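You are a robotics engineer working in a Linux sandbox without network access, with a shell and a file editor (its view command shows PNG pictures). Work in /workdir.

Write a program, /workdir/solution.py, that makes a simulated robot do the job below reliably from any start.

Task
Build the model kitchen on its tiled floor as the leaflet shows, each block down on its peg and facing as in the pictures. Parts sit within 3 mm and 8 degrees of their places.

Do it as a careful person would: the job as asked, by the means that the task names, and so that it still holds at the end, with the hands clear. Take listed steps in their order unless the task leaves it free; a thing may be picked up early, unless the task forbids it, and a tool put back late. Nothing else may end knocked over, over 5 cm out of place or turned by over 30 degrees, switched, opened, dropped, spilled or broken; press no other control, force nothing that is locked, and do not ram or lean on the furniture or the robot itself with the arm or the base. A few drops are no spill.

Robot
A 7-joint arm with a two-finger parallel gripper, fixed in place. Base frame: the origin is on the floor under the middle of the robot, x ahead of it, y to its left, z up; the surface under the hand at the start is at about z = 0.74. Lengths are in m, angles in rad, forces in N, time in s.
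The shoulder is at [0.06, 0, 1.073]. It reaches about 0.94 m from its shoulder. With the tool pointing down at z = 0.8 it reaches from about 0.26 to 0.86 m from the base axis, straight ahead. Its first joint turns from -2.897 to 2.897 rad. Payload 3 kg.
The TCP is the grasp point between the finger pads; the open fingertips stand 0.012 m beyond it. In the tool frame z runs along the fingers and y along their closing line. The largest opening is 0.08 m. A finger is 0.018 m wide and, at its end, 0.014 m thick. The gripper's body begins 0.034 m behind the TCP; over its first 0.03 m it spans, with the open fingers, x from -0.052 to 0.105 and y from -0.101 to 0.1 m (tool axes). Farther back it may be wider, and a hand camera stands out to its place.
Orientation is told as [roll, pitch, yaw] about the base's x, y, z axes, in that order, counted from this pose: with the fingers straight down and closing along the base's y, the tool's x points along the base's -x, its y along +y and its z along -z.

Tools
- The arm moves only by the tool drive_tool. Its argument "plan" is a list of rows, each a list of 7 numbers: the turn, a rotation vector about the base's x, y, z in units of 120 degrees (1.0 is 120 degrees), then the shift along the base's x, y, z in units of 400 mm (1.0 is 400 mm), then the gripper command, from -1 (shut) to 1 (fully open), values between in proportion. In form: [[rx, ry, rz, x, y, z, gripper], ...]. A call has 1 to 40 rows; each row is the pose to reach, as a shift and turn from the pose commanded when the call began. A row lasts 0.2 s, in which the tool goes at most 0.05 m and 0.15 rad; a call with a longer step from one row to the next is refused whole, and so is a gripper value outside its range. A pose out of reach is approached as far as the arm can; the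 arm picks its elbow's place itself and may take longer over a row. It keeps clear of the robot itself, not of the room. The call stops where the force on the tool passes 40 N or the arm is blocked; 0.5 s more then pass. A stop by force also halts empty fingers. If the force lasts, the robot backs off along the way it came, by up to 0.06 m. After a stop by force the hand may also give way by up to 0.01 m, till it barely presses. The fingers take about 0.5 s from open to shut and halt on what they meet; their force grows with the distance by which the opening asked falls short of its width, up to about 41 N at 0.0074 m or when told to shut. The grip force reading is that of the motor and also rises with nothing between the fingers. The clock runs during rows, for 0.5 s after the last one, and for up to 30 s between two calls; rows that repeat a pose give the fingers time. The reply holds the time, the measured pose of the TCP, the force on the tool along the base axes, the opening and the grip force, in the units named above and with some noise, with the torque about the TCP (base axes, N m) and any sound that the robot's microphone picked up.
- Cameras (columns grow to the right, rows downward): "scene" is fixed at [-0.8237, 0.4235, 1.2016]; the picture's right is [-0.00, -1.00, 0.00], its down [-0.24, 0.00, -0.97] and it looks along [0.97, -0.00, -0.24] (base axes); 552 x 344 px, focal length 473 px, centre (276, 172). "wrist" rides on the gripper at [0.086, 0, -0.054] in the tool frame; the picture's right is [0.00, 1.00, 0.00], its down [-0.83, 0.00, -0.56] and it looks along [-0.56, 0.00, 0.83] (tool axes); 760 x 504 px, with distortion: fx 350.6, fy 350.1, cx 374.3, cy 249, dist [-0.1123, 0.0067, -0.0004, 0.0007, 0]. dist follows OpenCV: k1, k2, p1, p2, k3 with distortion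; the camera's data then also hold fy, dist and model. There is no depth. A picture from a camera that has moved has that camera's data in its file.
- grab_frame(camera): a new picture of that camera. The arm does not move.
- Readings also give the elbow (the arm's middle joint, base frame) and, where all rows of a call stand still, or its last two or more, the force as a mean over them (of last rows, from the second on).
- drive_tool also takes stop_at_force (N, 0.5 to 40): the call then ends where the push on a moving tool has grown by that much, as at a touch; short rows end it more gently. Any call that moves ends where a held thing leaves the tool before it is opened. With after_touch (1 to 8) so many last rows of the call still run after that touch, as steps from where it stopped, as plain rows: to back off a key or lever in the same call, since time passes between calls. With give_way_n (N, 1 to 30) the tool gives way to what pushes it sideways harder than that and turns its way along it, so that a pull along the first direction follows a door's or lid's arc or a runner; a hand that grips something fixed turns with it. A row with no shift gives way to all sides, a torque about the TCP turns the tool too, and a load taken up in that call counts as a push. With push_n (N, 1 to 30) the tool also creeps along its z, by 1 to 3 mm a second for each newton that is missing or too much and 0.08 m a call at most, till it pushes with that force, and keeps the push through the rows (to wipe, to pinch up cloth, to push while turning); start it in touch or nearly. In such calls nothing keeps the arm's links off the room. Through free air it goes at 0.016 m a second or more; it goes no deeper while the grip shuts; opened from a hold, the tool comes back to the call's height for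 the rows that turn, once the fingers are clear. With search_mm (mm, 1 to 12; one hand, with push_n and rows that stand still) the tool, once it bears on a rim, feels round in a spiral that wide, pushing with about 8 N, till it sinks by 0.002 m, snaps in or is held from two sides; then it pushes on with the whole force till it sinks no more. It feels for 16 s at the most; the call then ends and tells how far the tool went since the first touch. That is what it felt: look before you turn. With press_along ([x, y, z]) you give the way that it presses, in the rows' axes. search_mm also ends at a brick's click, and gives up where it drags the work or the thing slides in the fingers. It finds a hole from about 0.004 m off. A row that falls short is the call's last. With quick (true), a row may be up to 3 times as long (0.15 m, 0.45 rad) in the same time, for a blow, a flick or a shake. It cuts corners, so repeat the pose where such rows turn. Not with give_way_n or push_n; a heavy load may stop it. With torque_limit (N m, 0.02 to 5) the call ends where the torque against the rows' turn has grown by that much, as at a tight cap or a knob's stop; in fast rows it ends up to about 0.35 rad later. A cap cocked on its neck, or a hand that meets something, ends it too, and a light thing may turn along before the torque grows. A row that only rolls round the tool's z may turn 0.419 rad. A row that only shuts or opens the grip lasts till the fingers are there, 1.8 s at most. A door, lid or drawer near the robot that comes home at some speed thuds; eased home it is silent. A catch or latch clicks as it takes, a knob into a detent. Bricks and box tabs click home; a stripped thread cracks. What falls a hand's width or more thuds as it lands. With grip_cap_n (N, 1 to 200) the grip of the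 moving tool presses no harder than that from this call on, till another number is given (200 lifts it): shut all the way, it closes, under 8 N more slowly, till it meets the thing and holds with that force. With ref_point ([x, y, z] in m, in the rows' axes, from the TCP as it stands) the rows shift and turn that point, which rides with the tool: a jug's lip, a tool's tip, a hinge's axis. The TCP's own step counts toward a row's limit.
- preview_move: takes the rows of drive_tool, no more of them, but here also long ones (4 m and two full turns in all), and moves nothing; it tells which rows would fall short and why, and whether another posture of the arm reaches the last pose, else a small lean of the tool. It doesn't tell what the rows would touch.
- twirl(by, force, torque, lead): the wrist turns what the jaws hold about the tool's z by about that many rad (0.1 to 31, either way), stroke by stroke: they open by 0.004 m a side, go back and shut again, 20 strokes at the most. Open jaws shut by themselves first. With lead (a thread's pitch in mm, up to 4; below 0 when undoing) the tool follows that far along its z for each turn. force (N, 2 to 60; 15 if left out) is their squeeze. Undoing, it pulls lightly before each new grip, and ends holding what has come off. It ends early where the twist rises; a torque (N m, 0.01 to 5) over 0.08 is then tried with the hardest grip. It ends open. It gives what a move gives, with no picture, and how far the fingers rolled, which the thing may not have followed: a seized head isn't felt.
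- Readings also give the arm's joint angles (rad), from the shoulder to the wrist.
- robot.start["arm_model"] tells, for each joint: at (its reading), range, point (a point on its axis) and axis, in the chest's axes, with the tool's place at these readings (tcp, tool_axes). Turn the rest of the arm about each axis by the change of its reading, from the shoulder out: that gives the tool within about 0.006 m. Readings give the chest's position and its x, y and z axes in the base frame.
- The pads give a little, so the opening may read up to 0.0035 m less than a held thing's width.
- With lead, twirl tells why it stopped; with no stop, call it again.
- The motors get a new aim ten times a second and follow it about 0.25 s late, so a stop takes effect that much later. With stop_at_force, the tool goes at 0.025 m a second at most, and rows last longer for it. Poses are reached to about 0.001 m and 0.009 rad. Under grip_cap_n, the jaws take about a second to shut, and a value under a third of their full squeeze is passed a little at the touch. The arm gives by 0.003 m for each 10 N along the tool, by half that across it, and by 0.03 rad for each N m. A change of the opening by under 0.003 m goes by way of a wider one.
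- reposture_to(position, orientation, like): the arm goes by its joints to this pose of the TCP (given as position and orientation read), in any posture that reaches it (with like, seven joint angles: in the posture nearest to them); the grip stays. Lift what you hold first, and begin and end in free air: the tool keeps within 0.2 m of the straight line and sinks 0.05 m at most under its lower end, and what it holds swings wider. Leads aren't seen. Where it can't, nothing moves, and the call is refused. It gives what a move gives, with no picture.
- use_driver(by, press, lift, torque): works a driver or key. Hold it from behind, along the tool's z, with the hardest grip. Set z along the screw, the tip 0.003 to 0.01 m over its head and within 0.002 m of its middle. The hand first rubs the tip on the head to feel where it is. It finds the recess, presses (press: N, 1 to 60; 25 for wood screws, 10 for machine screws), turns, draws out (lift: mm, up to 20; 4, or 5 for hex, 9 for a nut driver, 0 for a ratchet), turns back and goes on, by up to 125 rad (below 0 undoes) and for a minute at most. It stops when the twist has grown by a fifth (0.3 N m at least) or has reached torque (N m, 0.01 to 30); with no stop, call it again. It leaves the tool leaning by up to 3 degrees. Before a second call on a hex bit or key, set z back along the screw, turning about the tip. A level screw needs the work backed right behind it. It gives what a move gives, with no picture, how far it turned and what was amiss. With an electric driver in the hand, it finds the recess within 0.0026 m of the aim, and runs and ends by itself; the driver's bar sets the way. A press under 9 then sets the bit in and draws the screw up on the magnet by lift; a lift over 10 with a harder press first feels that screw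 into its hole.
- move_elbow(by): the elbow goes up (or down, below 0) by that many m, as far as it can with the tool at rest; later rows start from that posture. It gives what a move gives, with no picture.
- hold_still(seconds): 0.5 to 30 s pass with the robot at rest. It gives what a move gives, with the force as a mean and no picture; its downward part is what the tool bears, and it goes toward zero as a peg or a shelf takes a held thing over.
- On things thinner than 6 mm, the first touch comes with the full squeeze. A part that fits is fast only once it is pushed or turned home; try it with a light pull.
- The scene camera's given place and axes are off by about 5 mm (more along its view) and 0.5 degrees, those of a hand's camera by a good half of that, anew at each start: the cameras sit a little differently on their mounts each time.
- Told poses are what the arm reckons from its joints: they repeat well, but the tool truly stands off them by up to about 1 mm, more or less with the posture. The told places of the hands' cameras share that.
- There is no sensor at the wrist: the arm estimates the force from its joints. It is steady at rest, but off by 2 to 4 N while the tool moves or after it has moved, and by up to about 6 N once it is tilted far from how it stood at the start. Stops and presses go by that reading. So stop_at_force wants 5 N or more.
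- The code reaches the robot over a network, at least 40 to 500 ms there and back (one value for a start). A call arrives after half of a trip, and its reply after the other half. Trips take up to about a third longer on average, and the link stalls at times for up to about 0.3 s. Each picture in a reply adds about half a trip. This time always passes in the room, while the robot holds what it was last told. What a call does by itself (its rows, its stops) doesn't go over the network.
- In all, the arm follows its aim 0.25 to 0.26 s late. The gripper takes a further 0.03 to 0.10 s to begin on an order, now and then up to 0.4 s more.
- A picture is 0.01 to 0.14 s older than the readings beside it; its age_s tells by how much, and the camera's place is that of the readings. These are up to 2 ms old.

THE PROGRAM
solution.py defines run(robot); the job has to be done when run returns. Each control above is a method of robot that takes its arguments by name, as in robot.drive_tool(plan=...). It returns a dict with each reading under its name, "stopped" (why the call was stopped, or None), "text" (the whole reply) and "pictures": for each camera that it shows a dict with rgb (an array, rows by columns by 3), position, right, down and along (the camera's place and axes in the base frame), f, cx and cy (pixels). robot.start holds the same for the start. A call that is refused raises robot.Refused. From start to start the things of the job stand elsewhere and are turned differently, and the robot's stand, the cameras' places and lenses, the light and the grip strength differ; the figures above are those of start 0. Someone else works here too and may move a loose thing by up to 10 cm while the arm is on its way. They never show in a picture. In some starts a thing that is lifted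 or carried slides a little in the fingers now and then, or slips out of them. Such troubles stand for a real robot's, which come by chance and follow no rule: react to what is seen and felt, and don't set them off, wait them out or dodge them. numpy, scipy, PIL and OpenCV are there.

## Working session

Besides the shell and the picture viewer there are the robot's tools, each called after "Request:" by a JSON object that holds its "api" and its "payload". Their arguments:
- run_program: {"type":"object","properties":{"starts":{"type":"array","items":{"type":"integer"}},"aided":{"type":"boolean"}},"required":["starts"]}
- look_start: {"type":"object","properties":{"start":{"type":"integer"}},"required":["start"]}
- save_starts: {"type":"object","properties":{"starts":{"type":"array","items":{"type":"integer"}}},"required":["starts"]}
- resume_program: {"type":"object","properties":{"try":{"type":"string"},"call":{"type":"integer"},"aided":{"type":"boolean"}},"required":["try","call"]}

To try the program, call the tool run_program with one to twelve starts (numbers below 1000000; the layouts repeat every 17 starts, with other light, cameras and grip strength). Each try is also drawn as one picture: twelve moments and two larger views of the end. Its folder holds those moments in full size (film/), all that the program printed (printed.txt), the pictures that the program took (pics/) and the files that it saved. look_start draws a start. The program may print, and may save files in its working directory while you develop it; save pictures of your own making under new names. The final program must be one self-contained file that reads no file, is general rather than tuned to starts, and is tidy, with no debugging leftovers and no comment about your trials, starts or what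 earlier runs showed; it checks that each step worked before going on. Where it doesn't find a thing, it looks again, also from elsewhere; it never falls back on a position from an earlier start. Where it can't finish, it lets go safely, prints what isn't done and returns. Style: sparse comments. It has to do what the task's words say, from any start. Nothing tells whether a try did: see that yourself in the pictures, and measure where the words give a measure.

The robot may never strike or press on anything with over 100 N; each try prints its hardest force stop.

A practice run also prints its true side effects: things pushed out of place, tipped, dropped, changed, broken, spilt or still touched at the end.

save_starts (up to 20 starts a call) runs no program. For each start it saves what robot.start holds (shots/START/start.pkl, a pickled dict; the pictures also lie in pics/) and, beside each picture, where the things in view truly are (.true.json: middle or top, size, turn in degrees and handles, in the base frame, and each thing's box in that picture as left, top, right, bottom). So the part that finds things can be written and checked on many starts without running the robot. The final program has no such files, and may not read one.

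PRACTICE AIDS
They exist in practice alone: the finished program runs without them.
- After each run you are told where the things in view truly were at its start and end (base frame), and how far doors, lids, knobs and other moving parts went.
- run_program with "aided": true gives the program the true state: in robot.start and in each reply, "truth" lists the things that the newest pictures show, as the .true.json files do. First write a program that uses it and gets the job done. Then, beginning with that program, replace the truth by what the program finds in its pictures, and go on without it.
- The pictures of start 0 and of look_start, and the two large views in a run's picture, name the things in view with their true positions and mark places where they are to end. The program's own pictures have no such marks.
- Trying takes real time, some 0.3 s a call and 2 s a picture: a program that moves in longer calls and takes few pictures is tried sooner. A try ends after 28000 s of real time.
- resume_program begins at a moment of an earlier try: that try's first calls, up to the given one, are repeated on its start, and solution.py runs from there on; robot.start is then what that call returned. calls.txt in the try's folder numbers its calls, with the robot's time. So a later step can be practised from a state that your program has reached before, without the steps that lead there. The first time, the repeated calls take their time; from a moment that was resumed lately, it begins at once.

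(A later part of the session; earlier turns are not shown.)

```bash
cd /workdir; cat src/30_find.py
```

```text
# ---------------------------------------------------------------- finding blocks

class Part:
    """A block. `ways` lists the turns of its frame that fit its shape, each with its log odds against the present one."""

    def __init__(self, kind, T):
        self.kind, self.T, self.slot = kind, T, None
        self.ways = [(0.0, Q) for Q in pose(kind.turns(0.004))]
        self.views, self.inspected, self.inspections, self.moves, self.skew = [], False, 0, 0, 0.0

    @property
    def rivals(self):
        """The other ways round that are not yet ruled out."""
        return [Q for odds, Q in self.ways if odds > -11 and min(angle_between(Q, same) for same in self.kind.likenesses) > 1]

    @property
    def centre(self):
        return self.T[:3, 3]

    @property
    def boxes(self):
        return self.kind.boxes.moved(self.T)


def solids(parts):
    return join(part.boxes for part in parts)


def nearest_views(views, point, count):
    """The pictures that show the point from nearest by."""
    showing = [view for view in views if view.shows(view.project(point + 0.006 * CORNERS)).all()]
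    return sorted(showing, key=lambda view: np.linalg.norm(view.eye - point))[:count]


def colour_match(tints, colour, upward=1.0):
    """How like a colour the tints are; faces that look sideways are darker and take on the ground's hue."""
    aside = 1 - upward
    spread = np.float32([*(0.03 + 0.1 * np.abs(colour[:2]) + 0.02 * (colour[2] < -0.4) + 0.08 * aside), 0.3 + 0.1 * aside])
    return np.exp(-0.5 * np.square((tints - colour + np.float32([0, 0.05, 0.55]) * aside) / spread).sum(-1))


def face_points(half, axis, sign, steps):
    return np.roll(grid(steps, steps, [sign]).reshape(-1, 3), axis + 1, 1) * half


def resting_turns(kind, tilts):
    """The ways in which a block's body may lie, or lean by these angles."""
    shapes = {tuple(np.abs(R) @ kind.half): R for R in QUARTER_TURNS}
    result = []
    for (half, R), tilt in itertools.product(shapes.items(), tilts):
        if tilt == 0 and half[0] < half[1] or half[2] > 3 * min(half) and kind.half[2] < half[2]:
            continue
        lean = turn([0, tilt, 0]) @ R
        span = 2 * math.pi if tilt else math.pi / (2 if half[0] == half[1] else 1)
        radius = np.linalg.norm((CORNERS * kind.half @ lean.T)[:, :2], axis=1).max()
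        result.append(turn_z(np.linspace(0, span, math.ceil(span / min(0.3, 0.007 / radius)), endpoint=False)) @ lean)
    return np.concatenate(result)


class Search:
    """Looks for blocks in a part of the bench, by the colour of their upper faces and by their edges."""

    CELL = np.array([0.004, 0.004, 0.006])

    def __init__(self, bench, views, low, high):
        self.bench, self.views, self.origin = bench, views, np.r_[low, -0.003]
        self.cells = grid(*(np.arange(*span) for span in zip(self.origin, np.r_[high, 0.215], self.CELL)))
        points = apply(bench.frame, self.cells)
        self.taken = np.stack([share(views, points[:, :, k], [THING]) > 0.5 for k in range(points.shape[2])], 2)
        self.taken &= ndimage.binary_dilation(self.taken[:, :, :4].any(2), iterations=12)[..., None]
        self.taken[self.taken] = ~bench.occluders().contain(points[self.taken])
        self.points = points[self.taken]

    def leave_out(self, parts, perched):
        """Gathers the tints of the taken cells, but for those that known blocks account for.

        With `perched` the search is on top of the built blocks, which then only hide what is behind them."""
        self.others, self.tints = self.bench.occluders() + solids(parts), []
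        self.below = [part for part in parts if part.slot and perched]
        for view in self.views:
            uv = view.project(self.points)
            shown = view.lookup(view.free * ~view.silhouette(solids(part for part in parts if part not in self.below)), uv) > 0
            if self.below:
                shown &= solids(self.below).grown(0.1 * UP + 0.04).contain(self.points)
                shown[shown] = ~solids(self.below).hide(view.eye, self.points[shown]) if shown.any() else []
            self.tints.append((np.flatnonzero(shown), view.lookup(view.tints, uv[shown])))

    def colour_volume(self, colour):
        match, seen = np.zeros(len(self.points), np.float32), np.full(len(self.points), 0.8, np.float32)
        for shown, tints in self.tints:
            match[shown] += colour_match(tints, colour)
            seen[shown] += 1
        volume = np.zeros(self.taken.shape, np.float32)
        volume[self.taken] = match / seen
        return volume

    def seeds(self, kind, tilts, count=5000):
        """Poses on the ground whose upper faces have the block's colour, unlike what is round them."""
        bench, size, volume = self.bench, np.array(self.taken.shape), self.colour_volume(kind.colour)
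        i, j = np.nonzero(ndimage.maximum_filter(volume.max(2), 5 + int(0.02 * max(tilts) / self.CELL[0])) > 0.25)
        places = apply(bench.frame, self.cells[i, j, 0])
        usable = ~bench.trays.contain(places) & bench.table.grown((0.005, 0.005, 1)).contain(places)
        if self.below:
            usable &= solids(self.below).grown(UP + 0.005).contain(places)
        i, j, places = i[usable], j[usable], places[usable]
        ground, found = bench.level(places, 0.005 * bool(self.below), self.below), []

        def match(cells, offsets):
            at = np.clip(np.rint(cells[:, None] + offsets / self.CELL).astype(int), 0, size - 1)
            return volume[at[..., 0], at[..., 1], at[..., 2]].mean(1)

        for R in resting_turns(kind, tilts):
            axis = np.abs(R[2]).argmax()
            face = face_points(1.0, axis, np.sign(R[2, axis]), (-1, 0, 1))
            spread = face * (np.arange(3) != axis)
            height = ground + np.abs(R[2]) @ kind.half
            cells = np.column_stack([i, j, (height - bench.frame[2, 3] - self.origin[2]) / self.CELL[2]])
            inner = match(cells, (face - 0.3 * spread) * kind.half @ R.T)
            good = np.flatnonzero(inner > 0.15)
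            score = inner[good] - 0.7 * match(cells[good], (face * kind.half + 0.008 * spread)[spread.any(1)] @ R.T)
            best = np.argsort(-score)[:count // 10]
            found.append((score[best], pose(bench.frame[:3, :3] @ R, np.column_stack([places[good[best], :2], height[good[best]]]))))
        scores, poses = (np.concatenate(column) for column in zip(*found))
        best = np.argsort(-scores)[:count]
        return poses[best], np.maximum(scores[best], 0.02)

    def candidates(self, kind, tilts, count):
        poses, scores = self.seeds(kind, tilts)
        regions = np.rint(poses[:, :3, 3] / 0.05)
        for region in np.unique(regions, axis=0):
            inside = (regions == region).all(1)
            views = nearest_views(self.views, poses[inside, :3, 3].mean(0), 5)
            scores[inside] = scores[inside] ** 0.3 * rough_score(kind.half, views, poses[inside])
        extents = np.einsum("nij,j,nkj->nik", poses[:, :3, :3], kind.half, poses[:, :3, :3])
        for _ in range(count):
            if not (scores > 0.1).any():
                return
            k = scores.argmax()
            alike = np.abs(extents - extents[k]).max((1, 2)) < 0.1 * kind.half.max()
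            scores[alike & (np.linalg.norm(poses[:, :3, 3] - poses[k, :3, 3], axis=1) < 0.012)] = 0
            views = nearest_views(self.views, poses[k, :3, 3], 5)
            spread = 0.004, min(0.15, 0.006 / kind.half.max())
            T = climb(functools.partial(rough_score, kind.half, views), kind.half, poses[k:k + 1], spread, tries=70)[0][0]
            part = Part(kind, fit(kind.plain, T, views, self.others, (5, 3, 2, 2)))
            rating = rate(part, self.views, self.others)
            scores[kind.body.moved(part.T).contain(poses[:, :3, 3])] *= 0.85 if rating < 0.65 else 0.6
            yield rating, part

    def find(self, kinds, known):
        """Finds as many as it can of the kinds (which may repeat): first the plain cases, then the hard ones."""
        found, kinds = [], list(kinds)
        for tilts, least, perched in (((0,), 0.66, False), ((0,), 0.6, False), ((0, 0.3), 0.57, True), ((0, 0.3, 0.6, 0.9), 0.5, False)):
            if not kinds or perched and not any(part.slot for part in known):
                continue
            self.leave_out(known + found, perched)
            pool = [pair for kind in dict.fromkeys(kinds) for pair in self.candidates(kind, tilts, 8 + 4 * kinds.count(kind))]
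            for rating, part in sorted(pool, key=lambda pair: -pair[0] - 2 * pair[1].kind.half.sum()):
                others = self.bench.occluders() + solids(known + found)
                if rating > least - 0.12 and part.kind in kinds and self.rests(part, others) and rate(part, self.views, others) > least:
                    found.append(part)
                    kinds.remove(part.kind)
        return found

    def rests(self, part, others):
        """Whether a block may be where it seems to be: not in the ground or in another one, nor in the air."""
        corners = part.kind.body.moved(part.T).corners()
        gap = part.kind.body.clearance(part.T[None], others)[0]
        if np.abs(part.T[2, :3]).max() > 0.997:
            grounded = corners[:, 2].min() < self.bench.level(part.centre[None], 0.004)[0] + 0.006
        else:
            grounded = (corners[:, 2] - self.bench.level(corners, 0.008)).min() < 0.007
        return (grounded or gap < 0.002) and gap > -0.005 and (corners[:, 2] - self.bench.level(corners, -0.008)).min() > -0.006


def rate(part, views, others):
    """How well the pictures bear out a block: the share of its edges that is found, less if its colour is wrong."""
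    kind, views = part.kind, nearest_views(views, part.centre, 6)
    match = total = 1e-6
    for axis, sign, view in itertools.product(range(3), (-1, 1), views):
        normal = sign * part.T[:3, axis]
        weight = unit(view.eye - part.centre - normal * kind.half[axis]) @ normal / kind.half[axis]
        if weight > 0:
            points = apply(part.T, face_points(kind.half, axis, sign, np.linspace(-0.8, 0.8, 4)))
            uv = view.project(points)
            uv = uv[view.shows(uv) & ~others.hide(view.eye, points)]
            match += weight * colour_match(view.lookup(view.tints, uv), kind.colour, float(normal[2])).sum()
            total += weight * len(uv)
    edges, amount = agreement(kind.plain, part.T, views, others)
    return edges * min(1.0, amount / len(kind.plain.points) * 1.5) * min(1.0, match / total / 0.35) ** 0.5 + 0.1 * (match / total - 0.5)


def unexplained(view, bench, parts, margin):
    """A picture's cover with the known things HIDDEN; on the kitchen's tops, what has sharp edges counts as a THING."""
    known = bench.backdrop() + FLOOR[1:].moved(bench.floor) + MAT_LABEL.moved(bench.frame) + solids(parts)
    tops, bare = bench.tops(part for part in parts if part.kind is not HOB), np.zeros_like(view.free)
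    for T, half in zip(tops.poses, tops.halves):
        top = Boxes(shifted(T, half * UP), (half - 0.0025) * (1 - UP))
        v, u = np.nonzero(view.silhouette(top) * view.free)
        if len(u) > 500:
            points = view.on_level(np.column_stack([u, v]), top.poses[0, 2, 3])
            bare[v, u] |= ~known.grown(0.0025 * (1 - UP) - 0.0005 * UP).hide(view.eye, points)
    shade = view.tints[..., 2].astype(np.float32)
    sharp = np.uint8(np.hypot(*np.gradient(shade)) > 0.075) * bare
    sharp = ndimage.binary_fill_holes(cv2.morphologyEx(sharp, cv2.MORPH_CLOSE, np.ones((7, 7))))
    return np.where(bare, np.where(ndimage.binary_erosion(sharp), THING, MAT), view.cover * ~view.silhouette(known.grown(margin)))


def leftovers(bench, views, parts, low, high, size):
    """Spots, best first, where something of about this size stands that no known thing accounts for."""
    cell = 0.003
    points = apply(bench.frame, grid(*(np.arange(a, b, cell) for a, b in zip(low, high)), [0.0])[:, :, 0])
    points[..., 2] = bench.level(points.reshape(-1, 3), parts=parts).reshape(points.shape[:2]) + 0.011
    cover = np.array([view.lookup(unexplained(view, bench, parts, 0.003), view.project(points)) for view in views])
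    taken = (cover == THING).sum(0) / ((cover != HIDDEN).sum(0) + 1.0)
    contrast = ndimage.uniform_filter(taken, round(size / cell)) - ndimage.uniform_filter(taken, round(4 * size / cell) + 1)
    peaks = (contrast == ndimage.maximum_filter(contrast, 15)) & (contrast > 0.3)
    spots, known = points[peaks][np.argsort(-contrast[peaks])], (solids(parts) + bench.backdrop()).grown(0.005)
    return [spot for spot in spots if bench.table.grown(UP).contain(spot[None])[0] and not known.contain(spot[None])[0]
            and not bench.leaflet.grown(0.015).hide(spot + UP, spot[None])[0]]


def find_small(kind, spot, bench, views, parts):
    """Fits a small block to the silhouettes and edges round a spot. Returns how well it fits, and the block."""
    cell, views, others = 0.00125, nearest_views(views, spot, 7), bench.occluders() + solids(parts)
    origin = spot - (0.06, 0.06, 0.03)
    points = origin + grid(np.arange(96), np.arange(96), np.arange(56)).reshape(-1, 3) * cell
    taken, shown = np.zeros((2, len(points)))
    for view in views:
        cover = view.lookup(unexplained(view, bench, parts, 0.0), view.project(points))
        cover[bench.mat.hide(view.eye, points) & ~bench.mat.contain(points)] = HIDDEN
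        taken, shown = taken + (cover == THING), shown + (cover != HIDDEN)
    volume = ndimage.gaussian_filter((taken / (shown + 0.3)).reshape(96, 96, 56) ** 1.5, 0.7)
    (samples, weights), near = kind.probes, [part for part in parts if part.boxes.grown(0.05).contain(spot[None])[0]]

    def score(poses):
        at = np.clip(np.rint((apply(poses, samples) - origin) / cell).astype(int), 0, np.array(volume.shape) - 1)
        corners = apply(poses, kind.boxes.corners())
        gap = (corners[..., 2] - bench.level(corners.reshape(-1, 3), -0.002, near).reshape(len(poses), -1)).min(1)
        return volume[at[..., 0], at[..., 1], at[..., 2]] @ weights - 25 * np.abs(gap) + 0.05 * poses[:, 2, 2]

    places = spot + grid(*[np.arange(-0.015, 0.016, 0.003)] * 2, [0.0]).reshape(-1, 3)
    seeds = []
    for R in (turn_z(np.arange(6) * math.pi / 12)[:, None] @ QUARTER_TURNS).reshape(-1, 3, 3):
        places[:, 2] = bench.level(places, parts=near) - (kind.boxes.corners() @ R[2]).min()
        seeds.append(pose(R, places[score(pose(R, places)).argmax()]))
    seeds = np.array(seeds)[np.argsort(-score(np.array(seeds)))]
    seeds = np.concatenate([seeds[seeds[:, 2, 2] > 0.5][:8], seeds[seeds[:, 2, 2] < 0.5][:12]])
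    poses, scores = climb(score, kind.half, seeds, (0.002, 0.15), rounds=9, tries=60)
    chosen = np.r_[np.argsort(-scores[:8])[:5], 8 + np.argsort(-scores[8:])[:6]]
    refined = [fit(kind.outline, T, views, others, (6, 4, 3, 2, 2), np.repeat([0.003, 0.15], 3)) for T in poses[chosen]]
    ratings = score(np.array(refined)) + [agreement(kind.outline, T, views, others)[0] for T in refined]
    return ratings.max(), Part(kind, refined[ratings.argmax()])


def refind_small(part, bench, views, parts):
    """A small block's pose by its edges in close pictures, and their agreement."""
    outline, others = part.kind.outline, bench.occluders() + solids(parts)
    guesses = [find_small(part.kind, part.centre, bench, views, parts)[1].T]
    guesses += [pose(R @ T[:3, :3], T[:3, 3]) for T in (part.T, guesses[0]) for R in turn_z(np.arange(12) * math.pi / 6)]
    fits = [fit(outline, T, views, others, (8, 5, 3, 2, 2), np.repeat([0.003, 0.2], 3)) for T in guesses]
    T = max(fits, key=lambda T: support(outline, T, views, others))
    return T, agreement(outline, T, views, others)[0]


def orient(part, views, others, close):
    """Weighs the ways in which a block may lie against further pictures, and turns its frame the likeliest way."""
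    kind, fits, options = part.kind, {}, []
    for odds, Q in part.ways:
        shape = tuple(np.abs(Q[:3, :3]) @ kind.half)
        if shape not in fits:
            T = fit(kind.plain, part.T @ Q, part.views or views[:6], others, (6, 4, 3, 2), SNUG)
            fits[shape] = np.array([T] + [fit(kind.plain, T, [view], others, (3, 2), TIGHT) for view in views]) @ Q.T
        T, *seen = fits[shape] @ Q
        marks = sum(pattern.evidence(S, view, others.grown(0.002)) for pattern in kind.patterns for S, view in zip(seen, views))
        edges = [support(kind.outline, S, [view], others) for S, view in zip(seen[:6], views)]
        odds += 2500 * min(kind.extras.clearance(T[None], others, 0.0)[0] + 0.0015, 0) * close
        options.append((odds + (marks + 25 * sum(edges) if close else 0.6 * marks + 5 * sum(edges) + 3 * T[2, 2]), Q, T))
    best, turned, part.T = max(options, key=lambda option: option[0])
    part.ways = [(odds - best, turned.T @ Q) for odds, Q, _ in options]


def laid_flat(kind, T, bench):
    """The pose that a block takes if it tips onto its lowest face."""
    axis = np.abs(T[2, :3]).argmax()
    up = T[:3, axis] * np.sign(T[2, axis])
    R = turn(unit(np.cross(up, UP)) * math.acos(min(1.0, up[2]))) @ T[:3, :3]
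    foot = T[:3, 3] - up * kind.half[axis]
    return pose(R, (*foot[:2], bench.level(foot[None])[0] + kind.half[axis]))


def refit(part, views, others, bench):
    """Fits a block's pose afresh, flat on the ground unless the pictures say otherwise. Returns it and their agreement."""
    outline, reaches = part.kind.outline, (10, 7, 5, 3, 2)
    free = fit(outline, part.T, views, others, reaches, SNUG)
    flat = fit(outline, laid_flat(part.kind, free, bench), views, others, reaches, SNUG * SLIDING)
    flat = fit(outline, flat, views, others, (2,), TIGHT * (1, 1, 0.3, 0.1, 0.1, 1))
    shares = [agreement(outline, T, views, others)[0] for T in (free, flat)]
    corners = part.kind.body.moved(flat).corners()
    sunk = max((bench.level(corners, -0.003) - corners[:, 2]).max(), -part.kind.body.clearance(flat[None], others, 0.0)[0]) > 0.005
    return (flat, shares[1]) if shares[1] > shares[0] - 0.06 and not sunk else (free, shares[0])


class Scene:
    """What is known of the bench and the blocks on it. `unknown` is the space in which unseen blocks may stand."""

    def __init__(self):
        self.bench, self.unknown, self.parts, self.slots = None, Boxes(), [], leaflet_steps()

    def place(self, slot):
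        return self.bench.floor @ slot.T

    def loose(self):
        return [part for part in self.parts if part.slot is None]

    def built(self):
        return [part for part in self.parts if part.slot is not None]

    def uppermost(self):
        """The built blocks on which no other one lies."""
        return [part for part in self.built()
                if not self.others(part).contain(apply(part.T, (part.kind.half + 0.007)[None] * UP))[0]]

    def unseat(self, part):
        """Counts a block as loose again, and so the blocks on it."""
        for other in self.built():
            if part.slot and other.slot and other.slot.on is part.slot:
                self.unseat(other)
        part.slot, part.inspected, part.views = None, False, []

    def open_slots(self):
        return [slot for slot in self.slots if all(part.slot is not slot for part in self.parts)]

    def missing(self):
        return list((collections.Counter(slot.kind for slot in self.slots) - collections.Counter(part.kind for part in self.parts)).elements())

    def others(self, part=None):
        return solids(other for other in self.parts if other is not part)

    def obstacles(self, without=None):
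        return self.unknown + self.others(without) + (self.bench.fixtures() if self.bench else Boxes())

    def fixed(self, without=None):
        return self.bench.fixtures() + solids(part for part in self.built() if part is not without)

    def occluders(self, without=None):
        return self.bench.occluders() + self.others(without)

    def outline(self):
        """The edges of the floor and of what is built on it, in the floor's frame."""
        return Outline(FLOOR + solids(self.built()).moved(inverse(self.bench.floor)), 0.003, TILE_LINES)

    def kitchen(self, before=None):
        """The blocks as they will stand when it is that slot's turn."""
        return join(slot.kind.boxes.moved(self.place(slot)) for slot in self.slots[:self.slots.index(before) if before else None])
```

```bash
cd /workdir; cat src/35_chain.py src/40_arm.py
```

```text
# ---------------------------------------------------------------- the arm

TOOL_DOWN = np.diag([-1.0, 1.0, -1.0])
WIDEST = 0.08
TIP = 0.0123
BODY = Boxes.spanning([(-23, 23, -101, 101, -62, -34), (-32, 32, -104, 104, -108, -62), (-52, -23, -17, 17, -81, -43),
                       (30, 75, -6, 6, -97, -68), (73, 110, -14, 14, -83, -46), (-45, 45, -86, 104, -146, -108),
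                       (-48, 48, -48, 48, -290, -146)])
# Balls round the forearm: back from the wrist, along the wrist's axis, and their radius.
FOREARM = MM * np.array([(0, 0, 60), (0, 80, 58), (35, 83, 56), (70, 85, 55), (140, 60, 60), (200, 20, 70), (300, 0, 80)])


def fingers(opening, travel=0.0):
    w = opening / 2 / MM
    return Boxes.spanning([(-x, x, s * (w + a), s * (w + b + travel / MM), z0, z1) for s in (-1, 1) for x, a, b, z0, z1 in
                           ((9, 0, 14.5, -6, TIP / MM), (10, 4, 21, -14, -5), (11, 9, 27, -34, -14))])


def hand(opening):
    return BODY + fingers(opening)


def reading_pose(reply):
    return pose(Rotation.from_euler("xyz", reply["orientation"]).as_matrix() @ TOOL_DOWN, reply["position"])


class Chain:
    """The arm's kinematics, for many poses at once."""

    def __init__(self, start):
        model, chest = start["arm_model"], pose(np.transpose(start["chest axes"]), start["chest position"])
        self.at, self.range = np.array(model["at"]), np.array(model["range"])
        self.range[3, 0] = 0.66
        self.points, self.axes = apply(chest, model["point"]), np.array(model["axis"]) @ chest[:3, :3].T
        self.tool = chest @ pose(np.transpose(model["tool_axes"]), model["tcp"])
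        self.shoulder = self.points[1]

    def forward(self, q):
        R, p, points, axes = np.eye(3), np.zeros((len(q), 3)), [], []
        for point, axis, angle in zip(self.points, self.axes, (q - self.at).T):
            points.append(p + R @ point)
            axes.append(np.broadcast_to(R @ axis, p.shape))
            K = np.cross(np.eye(3), axis)
            R = R @ (np.eye(3) + np.sin(angle)[:, None, None] * K + (1 - np.cos(angle))[:, None, None] * (K @ K))
            p = points[-1] - R @ point
        return pose(R, p) @ self.tool, np.stack(points, 1), np.stack(axes, 1)

    def bearing(self, T):
        offset = T[..., :3, 3] - self.shoulder
        return np.arctan2(offset[..., 1], offset[..., 0])

    def split(self, T):
        """An orientation as a turn about the vertical, within the wrist's range, and a lean after it."""
        z = T[..., :3, 2]
        lean = unit(np.cross(-UP, z)) * np.arccos(np.clip(-z[..., 2:], -1, 1))
        upright = turn(-lean) @ T[..., :3, :3] @ TOOL_DOWN
        middle = self.bearing(T) - self.range[6].mean()
        return middle + wrap(np.arctan2(upright[..., 1, 0], upright[..., 0, 0]) - middle), lean

    def step(self, q, T, ease=1.0, pull=0.0, damping=5e-5):
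        """The joints after the least move towards the poses, and how far off they were."""
        now, points, axes = self.forward(q)
        error = np.hstack([T[:, :3, 3] - now[:, :3, 3], 0.3 * turn_vector(T[:, :3, :3] @ np.swapaxes(now[:, :3, :3], 1, 2))])
        J = np.concatenate([np.cross(axes, now[:, None, :3, 3] - points), 0.3 * axes], 2)
        ease, pull = np.ones(7) * ease, -q * pull
        gram = np.swapaxes(J, 1, 2) @ (J * ease[:, None]) + damping * np.eye(6)
        rest = error - (pull[:, None] @ J)[:, 0]
        move = pull + ease * (J @ np.linalg.solve(gram, rest[..., None]))[..., 0]
        return q + np.clip(move, -0.4, 0.4), np.linalg.norm(error, axis=1)

    def solve(self, T):
        """For each pose, with the elbow up: how far the joints stay from their ends (below 0: out of reach), and the joints."""
        q = np.tile([0.0, 0.55, 0.0, 1.7, 0.0, 0.9, 0.0], (len(T), 1))
        q[:, 0] = self.bearing(T)
        q[:, 6] = q[:, 0] - self.split(T)[0]
        ease, pull = np.array([(1, 1, 0.25, 1, 0.6, 1, 1), (0, 0, 0.5, 0, 0.2, 0, 0)])
        for i in range(16):
            q, error = self.step(q, T, ease, pull * (i < 12), 2e-3 if i < 4 else 5e-5)
            q[:, 3] = np.maximum(q[:, 3], 0.55)
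        # Where the tool comes into line with the forearm the wrist turns over, unless it goes straight through.
        wrist = np.maximum(q[:, 5] * np.cos(q[:, 4]), np.where((np.abs(q[:, 4]) < 0.6) & (q[:, 5] > -0.3), 0.045, -1))
        slack = np.minimum(np.minimum(q - self.range[:, 0], self.range[:, 1] - q).min(1), wrist)
        return np.where(error < 0.002, slack, -1.0), q

    def trace(self, joints, poses):
        """The joints at the start and at each pose of a way, along which the arm lets its elbow drift."""
        found = [joints[None]]
        for T in poses[:, None]:
            found.append(self.step(self.step(found[-1], T)[0], T)[0])
        return np.concatenate(found)

    def forearm(self, q):
        """The middles of the balls round the forearm: (balls, n, 3)."""
        _, points, axes = self.forward(q)
        return np.array([points[:, 5] - back * axes[:, 4] + aside * axes[:, 5] for back, aside, _ in FOREARM])

    def forearm_gap(self, q, obstacles):
        gap = np.ones(len(q))
        for spots, radius in zip(self.forearm(q), FOREARM[:, 2]):
            beyond = np.linalg.norm(np.maximum(np.abs(obstacles.local(spots)) - obstacles.halves[:, None], 0), axis=2)
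            gap = np.minimum(gap, beyond.min(0, initial=1) - radius)
        return gap


def between(A, B, step, angle):
    """Poses from A (left out) straight to B."""
    shift, w = B[:3, 3] - A[:3, 3], turn_vector(B[:3, :3] @ A[:3, :3].T)
    n = max(1, math.ceil(max(np.linalg.norm(shift) / step, np.linalg.norm(w) / angle) - 0.1))
    f = np.arange(1, n + 1)[:, None] / n
    return pose(turn(f * w) @ A[:3, :3], A[:3, 3] + f * shift)


def upper_hull(values):
    x = np.arange(len(values))
    for i, j in itertools.combinations(x, 2):
        values = np.where((x > i) & (x < j), np.maximum(values, np.interp(x, (i, j), values[[i, j]])), values)
    return values


class Arm:
    """Moves the tool in the frame in which the hand's camera is told, which differs a little from the readings'."""

    def __init__(self, robot):
        self.robot, self.chain = robot, Chain(robot.start)
        self.grip, self.load, self.thud = WIDEST, Boxes(), False
        self.offset, self.mount, self.grey = np.zeros(3), np.eye(4), None
        self.read(robot.start)
        self.camera = inverse(self.T) @ View(robot.start["pictures"]["wrist"]).told

    def read(self, reply):
        self.T = shifted(reading_pose(reply), self.offset)
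        self.width, self.stopped, self.joints = reply["width"], reply["stopped"], np.array(reply["joint angles"])
        self.thud |= "thud" in str(reply.get("heard"))

    def rows(self, poses):
        turns = turn_vector(poses[:, :3, :3] @ self.T[:3, :3].T) / math.radians(120)
        grip = np.full(len(poses), np.clip(2 * self.grip / WIDEST - 1, -1, 1))
        return np.column_stack([turns, (poses[:, :3, 3] - self.T[:3, 3]) / 0.4, grip]).tolist()

    def steps(self, path, step=0.04):
        path = [self.T] + list(path)
        return np.concatenate([between(A, B, step, min(0.12, 4 * step)) for A, B in zip(path, path[1:])])

    def follow(self, path, step=0.04, **options):
        """Goes straight from pose to pose; False if the arm was stopped on the way or fell short."""
        todo = self.steps(path, step)
        while len(todo):
            turned = np.linalg.norm(turn_vector(todo[:40, :3, :3] @ self.T[:3, :3].T), axis=1) > 2.8
            n = int(np.argmax(turned)) if turned.any() else len(turned)
            self.read(self.robot.drive_tool(plan=self.rows(todo[:n]), **options))
            short = np.linalg.norm(self.T[:3, 3] - todo[n - 1, :3, 3]) > 0.008 or angle_between(self.T, todo[n - 1]) > 0.028
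            if self.stopped or short:
                return False
            todo = todo[n:]
        return True

    def set_grip(self, opening, **options):
        self.grip = opening
        self.read(self.robot.drive_tool(plan=self.rows(self.T[None]), **options))

    def creep(self, target, step):
        """Goes slowly to a pose; False if something is in the way."""
        return any(self.follow([target], step, stop_at_force=8) or distance(self.T, target) < 0.0012 for _ in range(2))

    def touch(self, depth):
        """Goes down until the tool meets something; True if it did."""
        self.follow([shifted(self.T, -depth * UP)], 0.0015, stop_at_force=7)
        return bool(self.stopped)

    def settle(self, target, point):
        """Corrects the tool's pose until a point that rides on it is where it should be."""
        for _ in range(3):
            error = apply(target, point) - apply(self.T, point)
            if np.linalg.norm(error[:2]) > 0.0004:
                self.follow([shifted(self.T, error)] * 2)

    def feel_for_hole(self):
        self.read(self.robot.drive_tool(plan=self.rows(np.array([self.T] * 3)), push_n=9, search_mm=4, press_along=[0, 0, -1]))

    def shape(self):
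        return hand(self.width) + self.load

    def straighten(self):
        """Brings the arm back to the posture that the plans assume: the elbow up and the wrist not turned over."""
        points = self.chain.forward(self.joints[None])[1][0] - self.chain.shoulder
        if abs(unit(np.cross(points[5], UP)) @ points[3]) > 0.05:
            self.read(self.robot.move_elbow(by=0.3))
        if abs(self.joints[2]) > 1.2 or self.joints[3] < 0.5 or abs(self.joints[4]) > 1.9 or self.joints[5] < -0.35:
            self.follow([shifted(self.T, max(self.chain.shoulder[2] - 0.03 - self.T[2, 3], 0) * UP)])
            base, _, twist, *_, roll = self.joints
            self.go_by_joints((base, 0.4, twist, 1.5, 0, 1.64 - 0.4 * math.cos(twist), roll))
            self.go_by_joints((np.clip(base + twist, -1.6, 1.6), 0.4, 0, 1.5, 0, 1.24, roll))

    def go_by_joints(self, goal):
        way = goal - self.joints
        hops = math.ceil(np.abs(way).max() / 0.9)
        for joints in self.joints + np.arange(1, hops + 1)[:, None] / hops * way:
            T = self.chain.forward(joints[None])[0][0]
            angles = Rotation.from_matrix(T[:3, :3] @ TOOL_DOWN).as_euler("xyz")
            with contextlib.suppress(self.robot.Refused):
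                self.read(self.robot.reposture_to(position=T[:3, 3].tolist(), orientation=angles.tolist(), like=joints.tolist()))

    def travel(self, target, obstacles, opening, onward=None):
        """Goes clear of the obstacles to a pose, ready to go on to another; False if the arm did not get there."""
        self.straighten()
        shape = self.shape() if len(self.load) else hand(min(opening, self.width)) + fingers(max(opening, self.width))
        path = self.route(self.T, target, shape, obstacles)
        if path is None:
            return False
        self.grip = opening
        todo = self.steps(path[np.r_[0, :len(path) - 1, -2, -1, -1]])
        beyond = between(target, target if onward is None else onward, 0.04, 0.12)
        for _ in range(4):
            gaps = self.chain.forearm_gap(self.chain.trace(self.joints, np.concatenate([todo, beyond])), obstacles)
            clear = gaps[1:] > min(0.006, gaps[0] - 0.002)
            if clear.all():
                return self.follow(todo)
            safe = int(np.clip(clear.argmin() - 4, 0, len(todo) - 1))
            if safe and not self.follow(todo[:safe]):
                break
            todo = todo[safe:]
            self.read(self.robot.move_elbow(by=0.3))
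        return False

    def look(self):
        blind = fingers(self.width).moved(inverse(self.camera))
        view = View(self.robot.grab_frame(camera="wrist")["pictures"]["wrist"], self.mount, blind, self.grey)
        view.reading = shifted(self.T, -self.offset)
        return view

    def adopt(self, views, mount, grey):
        """Takes over a calibration, and finds the offset of the readings from the same views."""
        A = np.vstack([np.hstack([view.reading[:3, :3], np.eye(3)[:, :2]]) for view in views])
        x = np.linalg.lstsq(A, np.concatenate([view.told[:3, 3] - view.reading[:3, 3] for view in views]), rcond=None)[0]
        R = Rotation.from_matrix([view.reading[:3, :3].T @ view.told[:3, :3] for view in views]).mean().as_matrix()
        self.T = shifted(self.T, np.r_[x[3:], 0] - self.offset)
        self.camera, self.offset, self.mount, self.grey = pose(R, x[:3]), np.r_[x[3:], 0], mount, grey
        for view in views:
            view.grey = grey

    def aimed(self, eyes, targets, bearings):
        """Tool poses that put the camera at the eyes, with the targets in the middle of its picture."""
        along = unit(targets - eyes)
        right = np.stack([-np.sin(bearings), np.cos(bearings), 0 * bearings], -1)
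        right = unit(right - along * (along * right).sum(-1, keepdims=True))
        return pose(np.stack([right, np.cross(along, right), along], -1), eyes) @ inverse(self.camera)

    def room(self, poses, obstacles):
        """For each pose: the joints' slack, and how much more room the forearm has than it needs."""
        slack, q = self.chain.solve(poses)
        return slack, self.chain.forearm_gap(q, obstacles) - 0.012

    def space(self, T):
        """Boxes round the hand and the forearm at a pose."""
        spots = self.chain.forearm(self.chain.solve(T[None])[1])[:, 0]
        return hand(WIDEST).moved(T) + Boxes(pose(p=spots), np.repeat(FOREARM[:, 2], 3))

    def arc(self, A, B):
        """Poses from A to B, turning the way that the wrist allows."""
        (yaw0, lean0), (yaw1, lean1) = self.chain.split(A), self.chain.split(B)
        turning = abs(yaw1 - yaw0) + np.linalg.norm(lean1 - lean0)
        f = np.linspace(0, 1, 2 + int(max(np.linalg.norm(B[:3, 3] - A[:3, 3]) / 0.03, turning / 0.115)))[:, None]
        line = pose(p=A[:3, 3] + f * (B[:3, 3] - A[:3, 3]))
        bearings = self.chain.bearing(line)
        yaws = bearings + np.linspace(yaw0 - bearings[0], yaw1 - bearings[-1], len(f))
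        return line @ pose(turn(lean0 + f * (lean1 - lean0)) @ turn_z(yaws) @ TOOL_DOWN)

    def route(self, A, B, shape, obstacles, margin=0.014):
        """The lowest clear way from A to B for a shape that rides on the tool, or None."""
        line = self.arc(A, B)
        lifts = np.r_[0:0.06:0.01, 0.06:0.4:0.02]
        lifted = shifted(line[:, None], lifts[:, None] * UP)
        gaps = shape.clearance(lifted.reshape(-1, 4, 4), obstacles, margin).reshape(len(line), -1)
        near_end = np.linalg.norm(line[:, None, :3, 3] - line[[0, -1], :3, 3], axis=2) / 0.05
        near_end = near_end + np.linalg.norm(line[:, None, :2, 0] - line[[0, -1], :2, 0], axis=2) / 0.5
        wanted = np.minimum(margin, (gaps[[0, -1], 0] + near_end * margin).min(1))
        blocked = gaps < wanted[:, None] - 0.002
        heights = np.where(blocked, lifts + np.gradient(lifts), 0).max(1)
        heights = upper_hull(line[:, 2, 3] + ndimage.maximum_filter1d(heights, 3)) - line[:, 2, 3]
        for end in (0, -1):
            if gaps[end, lifts <= heights[end]].min() < min(gaps[end, 0], 0.003) - 0.002:
                return None
        inward = unit((self.chain.shoulder - line[:, :3, 3]) * (1, 1, 0)) * np.sin(np.linspace(0, math.pi, len(line)))[:, None]
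        for rise, pull in ((0, 0), (0.05, 0), (0.1, 0), (0.05, 0.06), (0.1, -0.06), (0.12, 0.12), (0.2, 0), (0.2, -0.12)):
            path = shifted(line, (heights + rise)[:, None] * UP + pull * inward)
            slack, gap = self.room(path, obstacles)
            clear = not pull or (shape.clearance(path, obstacles, margin) >= wanted - 0.002).all()
            if clear and slack.min() >= min(0.05, *slack[[0, -1]]) - 0.004 > -0.03 and gap.min() > min(0, *gap[[0, -1]]) - 0.005:
                return np.concatenate([path, B[None]])
        return None
```

```bash
cd /workdir; cat src/45_plan.py
```

```text
# ---------------------------------------------------------------- planning moves

GRASP = np.dtype([("pose", float, (4, 4)), ("width", float), ("contact", float), ("makeshift", bool), ("by_peg", bool)])
PAD = grid(np.linspace(-8, 8, 9), [0.0], np.linspace(-5, 11.3, 12)).reshape(-1, 3) * MM
STAND_OFF, FINGER_TRAVEL = 0.06, 0.003
OPEN_GROUND = Boxes(pose(p=(0, 0, -0.1)), (1, 1, 0.1))

Move = collections.namedtuple("Move", "cost part grasp goal slot")


def grasps_on(box, rest, axes, margin, easings):
    """For each way to turn the hand: poses on one box of a block, their width and the share of a pad that touches."""
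    half = box.halves[0]
    for axis, angle, flip in itertools.product(axes, np.radians(np.arange(0, 360, 15)), (1, -1)):
        y, width = flip * np.eye(3)[axis], 2 * half[axis]
        z = turn(y * angle) @ np.roll(y, 1)
        R = np.column_stack([np.cross(y, z), y, z])
        extent = np.abs(R.T) @ half
        sideways = np.linspace(-extent[0], extent[0], 2 * int(np.clip(extent[0] / 0.004, 4, 12)) + 1)
        poses = pose(R, grid(sideways, [0.0], np.arange(-extent[2] - 0.012, extent[2], 0.0005))[:, 0] @ R.T)
        flat, far = poses.reshape(-1, 4, 4), np.flatnonzero(np.abs(z) > 0.1)
        short = (apply(flat, [(-0.009, 0, TIP), (0.009, 0, TIP)]) * np.sign(z) <= half - margin).all(1)
        palm_free = BODY.clearance(box.poses[0] @ flat, box + rest, 0.006) >= 0.006
        chosen = np.zeros(poses.shape[:2], bool)
        for faces in (far, far[:1], far[1:]) if len(far) > 1 else (far,):
            deepest = np.cumprod((palm_free & short[:, faces].all(1)).reshape(chosen.shape), axis=1).sum(1) - 1
            for less in easings:
                chosen[deepest >= less, deepest[deepest >= less] - less] = True
        poses = box.poses[0] @ poses[chosen]
        poses = poses[fingers(width, FINGER_TRAVEL).clearance(poses, rest) > margin / 3]
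        if len(poses):
            yield poses, width, box.contain(apply(poses, PAD).reshape(-1, 3)).reshape(len(poses), -1).mean(1)


@functools.lru_cache(None)
def grasps_of(kind):
    """Tool poses in a block's frame: on its body, and makeshift ones on its pegs and other handles."""
    found, thin = [], kind.half.min() < 0.006
    for poses, width, contact in grasps_on(kind.body, kind.extras, np.flatnonzero(kind.half < 0.0365), 0.0016, (0, 3, 6) if thin else (0, 3, 12, 24)):
        found += [(T, width, share, False, False) for T, share in zip(poses, contact) if share > min(0.24, 12 * kind.half.max())]
    for boxes, axes, margin in ((kind.pegs, (0, 1), -1e-6), (kind.handles, (0,), 0.0016)):
        for box in (boxes[k:k + 1] for k in range(len(boxes))):
            for poses, width, contact in grasps_on(box, kind.body.grown(-1e-5), axes, margin, (0,)):
                k = np.argmax(contact - 3 * distance(poses @ pose(p=TIP * UP), box.poses[0]))
                found += [(poses[k], width, contact[k], True, margin < 0)] * bool(contact[k] > 0.025 and (margin > 0 or poses[k, 2, 2] < -0.7))
    return np.rec.array(found, GRASP)


def stances(kind):
    """Upright, and the leans from which a block rights itself when it is let go."""
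    leans = np.minimum(0.55 * np.arctan(kind.half[1::-1] / np.ptp(kind.boxes.corners()[:, 2]) * (3 if kind is TAP else 2)), 0.35)
    return [np.eye(3)] + [turn(sign * lean * axis) for lean, axis in zip(leans, np.eye(3)) for sign in (-1, 1) if lean > 0.14]


def skewed(T, skew):
    return pose(turn_z(skew) @ T[..., :3, :3], T[..., :3, 3])


def across(width, skew):
    """The opening that takes in a block of this width when the hand comes askew."""
    return width / math.cos(skew) + 0.018 * math.tan(abs(skew))


def crowding(tools, width, obstacles):
    """How tight it is for the hand to come to these poses, shut and lift; inf where it can't."""
    gaps = np.tile([0.015, 0.006], (len(tools), 1))
    free = np.ones(len(tools), bool)
    for back, lift in ((0, 0), (0.025, 0), (STAND_OFF, 0), (0, 0.025), (0, 0.05)):
        for k, (shape, least) in enumerate(((BODY, 0.003), (fingers(width, FINGER_TRAVEL), 0.0008))):
            if free.any():
                gaps[free, k] = np.minimum(gaps[free, k], shape.clearance(shifted(backed(tools[free], back), lift * UP), obstacles, 0.015))
                free &= gaps[:, k] > least
    return np.where(free, (1 - gaps / (0.015, 0.006)) ** 2 @ (2.0, 0.6), np.inf)


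def cheapest(costs, grasps, each):
    """The indices of the cheapest few grasps for every way that the hand may be turned."""
    order = np.argsort(costs)[:np.isfinite(costs).sum()]
    ways = np.rint(grasps.pose[order, :3, :3] * 50).reshape(-1, 9) @ np.sqrt(np.arange(2, 11)) + grasps.width[order]
    return np.array([i for way in np.unique(ways) for i in order[ways == way][:each]], int)


class Planner:
    def __init__(self, arm, scene):
        self.arm, self.scene, self.failures, self.safe = arm, scene, [], {}

    def strain(self, tools, obstacles):
        """How near to its limits the arm comes at these poses and just before them; inf where it doesn't reach."""
        slack, gap = self.arm.room(np.concatenate([tools, backed(tools, STAND_OFF), shifted(tools, 0.04 * UP)]), obstacles)
        slack, gap = slack.reshape(3, -1).min(0), gap.reshape(3, -1).min(0)
        cost = np.maximum(1 - slack / 0.3, 0) ** 2 + 3 * (slack < 0.06) + 2 * np.maximum(1 - gap / 0.03, 0) ** 2
        cost[(slack < 0.04) | (gap < 0)] = np.inf
        for T in self.failures:
            cost += 1.5 * ((distance(tools, T) < 0.02) & (np.abs(tools[:, :3, :3] - T[:3, :3]).max((1, 2)) < 0.15))
        return cost

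    def costs(self, kind, poses, grasps, obstacles, reach=True, skew=0.0):
        """For each pose of a block and each grasp: the cost of taking the block from there, or of leaving it there."""
        tools = skewed(poses[:, None] @ grasps.pose, skew)
        tilt = np.arccos(np.clip(-tools[..., 2, 2], -1, 1))
        lever = np.linalg.norm(tools[..., :2, 3] - poses[:, None, :2, 3], axis=2)
        reach_up = np.abs(poses[:, 2:3, :3]) @ kind.half
        overlap = (poses[:, 2:3, 3] + reach_up - backed(tools, -TIP)[..., 2, 3]) / np.minimum(2 * reach_up, 0.04)
        cost = (1 - grasps.contact) ** 2 + np.where(grasps.makeshift, 1 + 3 * tilt, np.clip(1 - overlap, 0, 1) ** 2)
        cost += 0.8 * tilt ** 2 + 0.3 * (grasps.width > 0.065) + (5 + 4e5 * kind.half.prod()) * lever / np.sqrt(grasps.contact)
        cost[(tilt > 1.25) | grasps.by_peg & (poses[:, 2:3, 2] < 0.94)] = np.inf
        if skew:
            cost[(lever > 0.025) | (grasps.width > 0.055) | grasps.makeshift] = np.inf
            among = np.isfinite(cost)
            swung = shifted(tools @ inverse(grasps.pose), 0.004 * UP)[among]
            cost[among] += np.where(kind.boxes.clearance(swung, obstacles, 0.0) < -0.002, np.inf, 0)
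        gaps = np.array([kind.boxes.clearance(shifted(poses, lift * UP), obstacles, 0.0) for lift in (0, 0.02, 0.05)])
        cost[gaps.min(0) < np.maximum(gaps[0], -0.004) - 0.004] = np.inf
        for width in np.unique(grasps.width):
            among = np.isfinite(cost) & (grasps.width == width)
            cost[among] += crowding(tools[among], across(width, skew), obstacles)
        among = np.isfinite(cost)
        if reach and among.any():
            cost[among] += self.strain(tools[among], obstacles)
        return cost

    def slot_costs(self, slot, obstacles):
        """The poses that fill a slot, and the grasps' costs there; they are higher where the camera won't see the foot."""
        kind, grasps = slot.kind, grasps_of(slot.kind)
        goals = self.scene.place(slot) @ kind.likenesses
        costs = self.costs(kind, goals, grasps, obstacles)
        costs[:, grasps.makeshift & ((kind is not ISLAND) | (grasps.pose[:, 2, 2] > -0.99))] = np.inf
        rim = face_points(kind.half, 2, -1, np.linspace(-1, 1, 5))
        rim = apply(goals[0], rim + 0.001 * np.sign(rim) * (1, 1, -2) + 0.003 * UP)
        hiding = obstacles + kind.boxes.moved(goals[0])
        for goal, row in zip(goals, costs):
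            chosen = cheapest(row, grasps, 8)
            seen = np.array([(~hiding.hide((goal @ grasps.pose[i] @ self.arm.camera)[:3, 3], rim)).sum() for i in chosen])
            row[np.setdiff1d(np.arange(len(row)), chosen)] += 1.0
            row[chosen] += np.maximum(1 - seen / 5, 0)
        return goals, costs

    def free_poses(self, part, R, obstacles, aims):
        """Poses on flat free ground, turned in many ways, for a block that is to lie as R has it."""
        bench, kind = self.scene.bench, part.kind
        places = apply(bench.frame, grid(np.arange(-0.6, 0.6, 0.01), np.arange(-0.15, 0.25, 0.01), [0.0]).reshape(-1, 3))
        places = places[bench.table.grown((-0.075, -0.075, 1)).contain(places)]
        away = np.linalg.norm((places - self.arm.chain.shoulder)[:, :2], axis=1)
        places, awkward = places[np.abs(away - 0.55) < 0.24], 20 * np.maximum(np.abs(away - 0.55) - 0.07, 0)[np.abs(away - 0.55) < 0.24] ** 2
        half, ground, chosen = np.abs(R) @ kind.half, bench.level(places), []
        places[:, 2] = ground + half[2]
        raised = Boxes(pose(p=(0, 0, 0.02)), half + (0, 0, 0.018))
        standing = obstacles[~np.isin(obstacles.halves[:, 0], (FLOOR.halves[0, 0], WORK_MAT.halves[0, 0], bench.table.halves[0, 0]))]
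        for yaw in heading(bench.floor) + np.arange(12) * math.pi / 6:
            poses = pose(turn_z(yaw), places)
            rim = apply(poses, face_points(half + 0.007, 2, 0, np.linspace(-1, 1, 4)))
            flat = (bench.level(rim.reshape(-1, 3)).reshape(len(poses), -1) == ground[:, None]).all(1)
            gap = np.full(len(poses), -1.0)
            gap[flat] = raised.clearance(poses[flat], standing, 0.07)
            for aim, pull, count, apart in aims:
                cost = np.where(gap > 0.008, awkward - 12 * gap + pull * np.linalg.norm((places - aim)[:, :2], axis=1), np.inf)
                for _ in range(count):
                    k = cost.argmin()
                    if np.isfinite(cost[k]):
                        chosen.append(poses[k] @ pose(R))
                        cost[np.linalg.norm(places - places[k], axis=1) < apart] = np.inf
        return np.unique(np.reshape(chosen, (-1, 4, 4)), axis=0)

    def set_aside(self, part, grasps, taking, R, keep_clear, aims, further):
        """The best move to a free place; `further` gives the cost of going on from each of such places."""
        obstacles = self.scene.obstacles(part)
        poses = self.free_poses(part, R, obstacles + keep_clear, aims) if len(grasps) else []
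        if not len(poses):
            return Move(np.inf, part, None, None, None)
        costs = taking + self.costs(part.kind, poses, grasps, obstacles) + distance(poses, part.T)[:, None] * (1.5 + 15 * grasps.by_peg)
        possible = np.isfinite(costs).any(1)
        if possible.any():
            costs[possible] += further(poses[possible])[:, None]
        i, j = np.unravel_index(costs.argmin(), costs.shape)
        return Move(costs[i, j], part, grasps[j], poses[i], None)

    def takings(self, part):
        """The grasps' costs for taking a block. One that is out of reach is taken askew, and turns as the fingers shut."""
        costs = functools.partial(self.costs, part.kind, part.T[None], grasps_of(part.kind))
        obstacles, fixed = self.scene.obstacles(part), self.scene.fixed(part)
        for part.skew in (0.0, 0.25, -0.25, 0.5, -0.5):
            found = costs(obstacles, skew=part.skew)[0]
            if np.isfinite(found).any() or np.isfinite(costs(fixed, skew=part.skew)).any():
                break
        else:
            part.skew = 0.0
        return found

    @functools.lru_cache(None)
    def standing(self, kind):
        """For each stance of a block, the grasps' costs for leaving it thus on open ground."""
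        poses = np.array([pose(R, np.abs(R[2]) @ kind.half * UP) for R in stances(kind)])
        return self.costs(kind, poses, grasps_of(kind), OPEN_GROUND, False) + 2 * (poses[:, 2:3, 2] < 1)

    def staging(self, part, slot, taking, keep_clear=Boxes()):
        """The best move that stands a block up where it can be taken for its slot."""
        scene, kind, grasps = self.scene, part.kind, grasps_of(part.kind)
        later, due = scene.obstacles(part) + scene.kitchen(slot), not len(keep_clear)
        goals, leaving = self.slot_costs(slot, later if due else scene.bench.fixtures() + scene.kitchen(slot))
        last = cheapest(leaving.min(0), grasps, 2)

        def further(poses):
            poses = np.array([laid_flat(kind, T, scene.bench) for T in poses])
            carrying = distance(poses, goals[0])[:, None] * (1.5 + 25 * due * grasps.by_peg[last])
            return (self.costs(kind, poses, grasps[last], later) + leaving.min(0)[last] + carrying).min(1, initial=np.inf)

        aims = [(part.centre, 1.5, 4, 0.09), (goals[0][:3, 3], 1.5, 2, 0.09)]
        if grasps.by_peg[taking.argmin()]:
            aims.append((part.centre, 20.0, 6, 0.03))
        if due and grasps.by_peg[last].any():
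            aims.append((goals[0][:3, 3], 20.0, 8, 0.025))
        for R, standing in zip(stances(kind), self.standing(kind)):
            first = cheapest(taking + standing, grasps, 3)
            move = self.set_aside(part, grasps[first], taking[first], R, keep_clear + kind.body.moved(goals[0]), aims, further)
            if np.isfinite(move.cost):
                break
        return move

    def shifting(self, part, grasps, taking, keep_clear):
        """The best move to a place where a block lies so that it can be stood up, or at least nearer to that."""
        kind, obstacles, moves = part.kind, self.scene.obstacles(part), []
        standing = self.standing(kind).min(0)
        for up in np.vstack([np.eye(3), -np.eye(3)]):
            R = next(Q for Q in QUARTER_TURNS if Q[2] @ up > 0.5)
            half, now = np.abs(R) @ kind.half, up @ part.T[2, :3]
            if up[2] > 0.5 or (half[2] < 3 * half.min() and kind not in (TAP, SCALE)) or now > 0.7:
                lying = self.costs(kind, pose(R, half * UP)[None], grasps_of(kind), OPEN_GROUND, False)[0]
                then = cheapest(lying + standing, grasps_of(kind), 1)

                def further(poses):
                    costs = self.costs(kind, poses, grasps_of(kind)[then], obstacles) + standing[then]
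                    return costs.min(1, initial=12 - 3 * up[2]) + 3 * (up[2] < 0.5)

                moves.append(self.set_aside(part, grasps, taking, R, keep_clear, [(part.centre, 0.5, 6, 0.1)], further))
        return min(moves, key=lambda move: move.cost)

    def aside(self, part, keep_clear, depth=2):
        """A move that takes a block out of the way, or else one that frees it."""
        taking, grasps = self.takings(part), grasps_of(part.kind)
        if not np.isfinite(taking).any():
            return self.uncovering(part, depth - 1) if depth else None
        slot = part.slot or [slot for slot in self.scene.open_slots() if slot.kind is part.kind][0]
        keep_clear = keep_clear + self.scene.kitchen().grown(0.03)
        move = self.staging(part, slot, taking, keep_clear)
        if not np.isfinite(move.cost):
            first = cheapest(taking, grasps, 4)
            move = self.shifting(part, grasps[first], taking[first], keep_clear + part.kind.body.moved(part.T).grown(0.02))
        return move if np.isfinite(move.cost) else None

    def freeing(self, part, T, costs, movable, skew=0.0, depth=2):
        """A move of one of the blocks that keep the hand from this block at a pose, where the grasps would have these costs."""
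        kind, grasps = part.kind, grasps_of(part.kind)
        chosen = cheapest(costs, grasps, 6)
        near = [other for other in movable if other is not part and distance(other.T, T) < 0.45 and other.moves < 5]
        if not len(chosen) or not near:
            return None
        near.sort(key=lambda other: -other.centre[2])
        blocks = np.array([np.isinf(self.costs(kind, T[None], grasps[chosen], other.boxes, skew=skew)[0]) for other in near])
        for j in np.argsort(costs[chosen] + 3 * blocks.sum(0)):
            for k in np.flatnonzero(blocks[:, j]):
                space = self.arm.space(skewed(T @ grasps.pose[chosen[j]], skew)).grown(0.02)
                move = self.aside(near[k], kind.body.moved(T).grown(0.1) + space, depth)
                if move:
                    return move
                blocks[k] = False
        return None

    def uncovering(self, part, depth=2):
        """A move that helps the hand to get at a block: of a loose one if that is enough, else of a built one."""
        scene = self.scene
        self.safe.pop(part, None)
        for obstacles, movable in ((scene.fixed(part), scene.loose()), (scene.bench.fixtures(), scene.parts)):
            costs = self.costs(part.kind, part.T[None], grasps_of(part.kind), obstacles, skew=part.skew)[0]
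            if np.isfinite(costs).any():
                return self.freeing(part, part.T, costs, movable, part.skew, depth)
        return None

    def clearing(self, part, slot, taking=0.0):
        """A move that helps the hand to bring a block to its slot."""
        goals, costs = self.slot_costs(slot, self.scene.fixed(part))
        best = (costs + taking).min(1).argmin()
        return self.freeing(part, goals[best], costs[best] + taking, self.scene.loose())

    def towards(self, part, slot):
        """The next move that brings a block into its slot or nearer to that, or None."""
        grasps, taking = grasps_of(part.kind), self.takings(part)
        goals, leaving = self.slot_costs(slot, self.scene.obstacles(part))
        if not np.isfinite(leaving).any():
            return self.clearing(part, slot)
        if not np.isfinite(taking).any():
            return self.uncovering(part)
        costs = taking + leaving + distance(part.T, goals[0]) * (1.5 + 25 * grasps.by_peg) + (np.inf if part.skew else 0)
        i, j = np.unravel_index(costs.argmin(), costs.shape)
        move = Move(costs[i, j], part, grasps[j], goals[i], slot)
        if move.cost > leaving.min() + 3 + 2 * part.moves:
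            staged = self.staging(part, slot, taking)
            if staged.cost + 1 + 2 * part.moves < move.cost:
                move = staged
        if np.isfinite(move.cost):
            return move
        return not part.skew and self.clearing(part, slot, taking) or self.aside(part, Boxes())

    def rescuing(self, part):
        """A move that is due if the kitchen, as it grows, would keep the hand from this block."""
        scene = self.scene
        slot = [slot for slot in scene.open_slots() if slot.kind is part.kind][-1]
        if slot is scene.open_slots()[0] or part.moves > 4:
            return None
        now, later = (self.costs(part.kind, part.T[None], grasps_of(part.kind), obstacles).min()
                      for obstacles in (scene.fixed(), scene.bench.fixtures() + scene.kitchen(slot)))
        return self.aside(part, part.boxes, 3 * np.isinf(later)) if later >= now + 2 else None

    def rescue(self):
        for part in self.scene.loose():
            if part not in self.safe or distance(part.T, self.safe[part]) > 0.01:
                move = self.rescuing(part)
                if move:
                    return move
                self.safe[part] = part.T
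        return None
```

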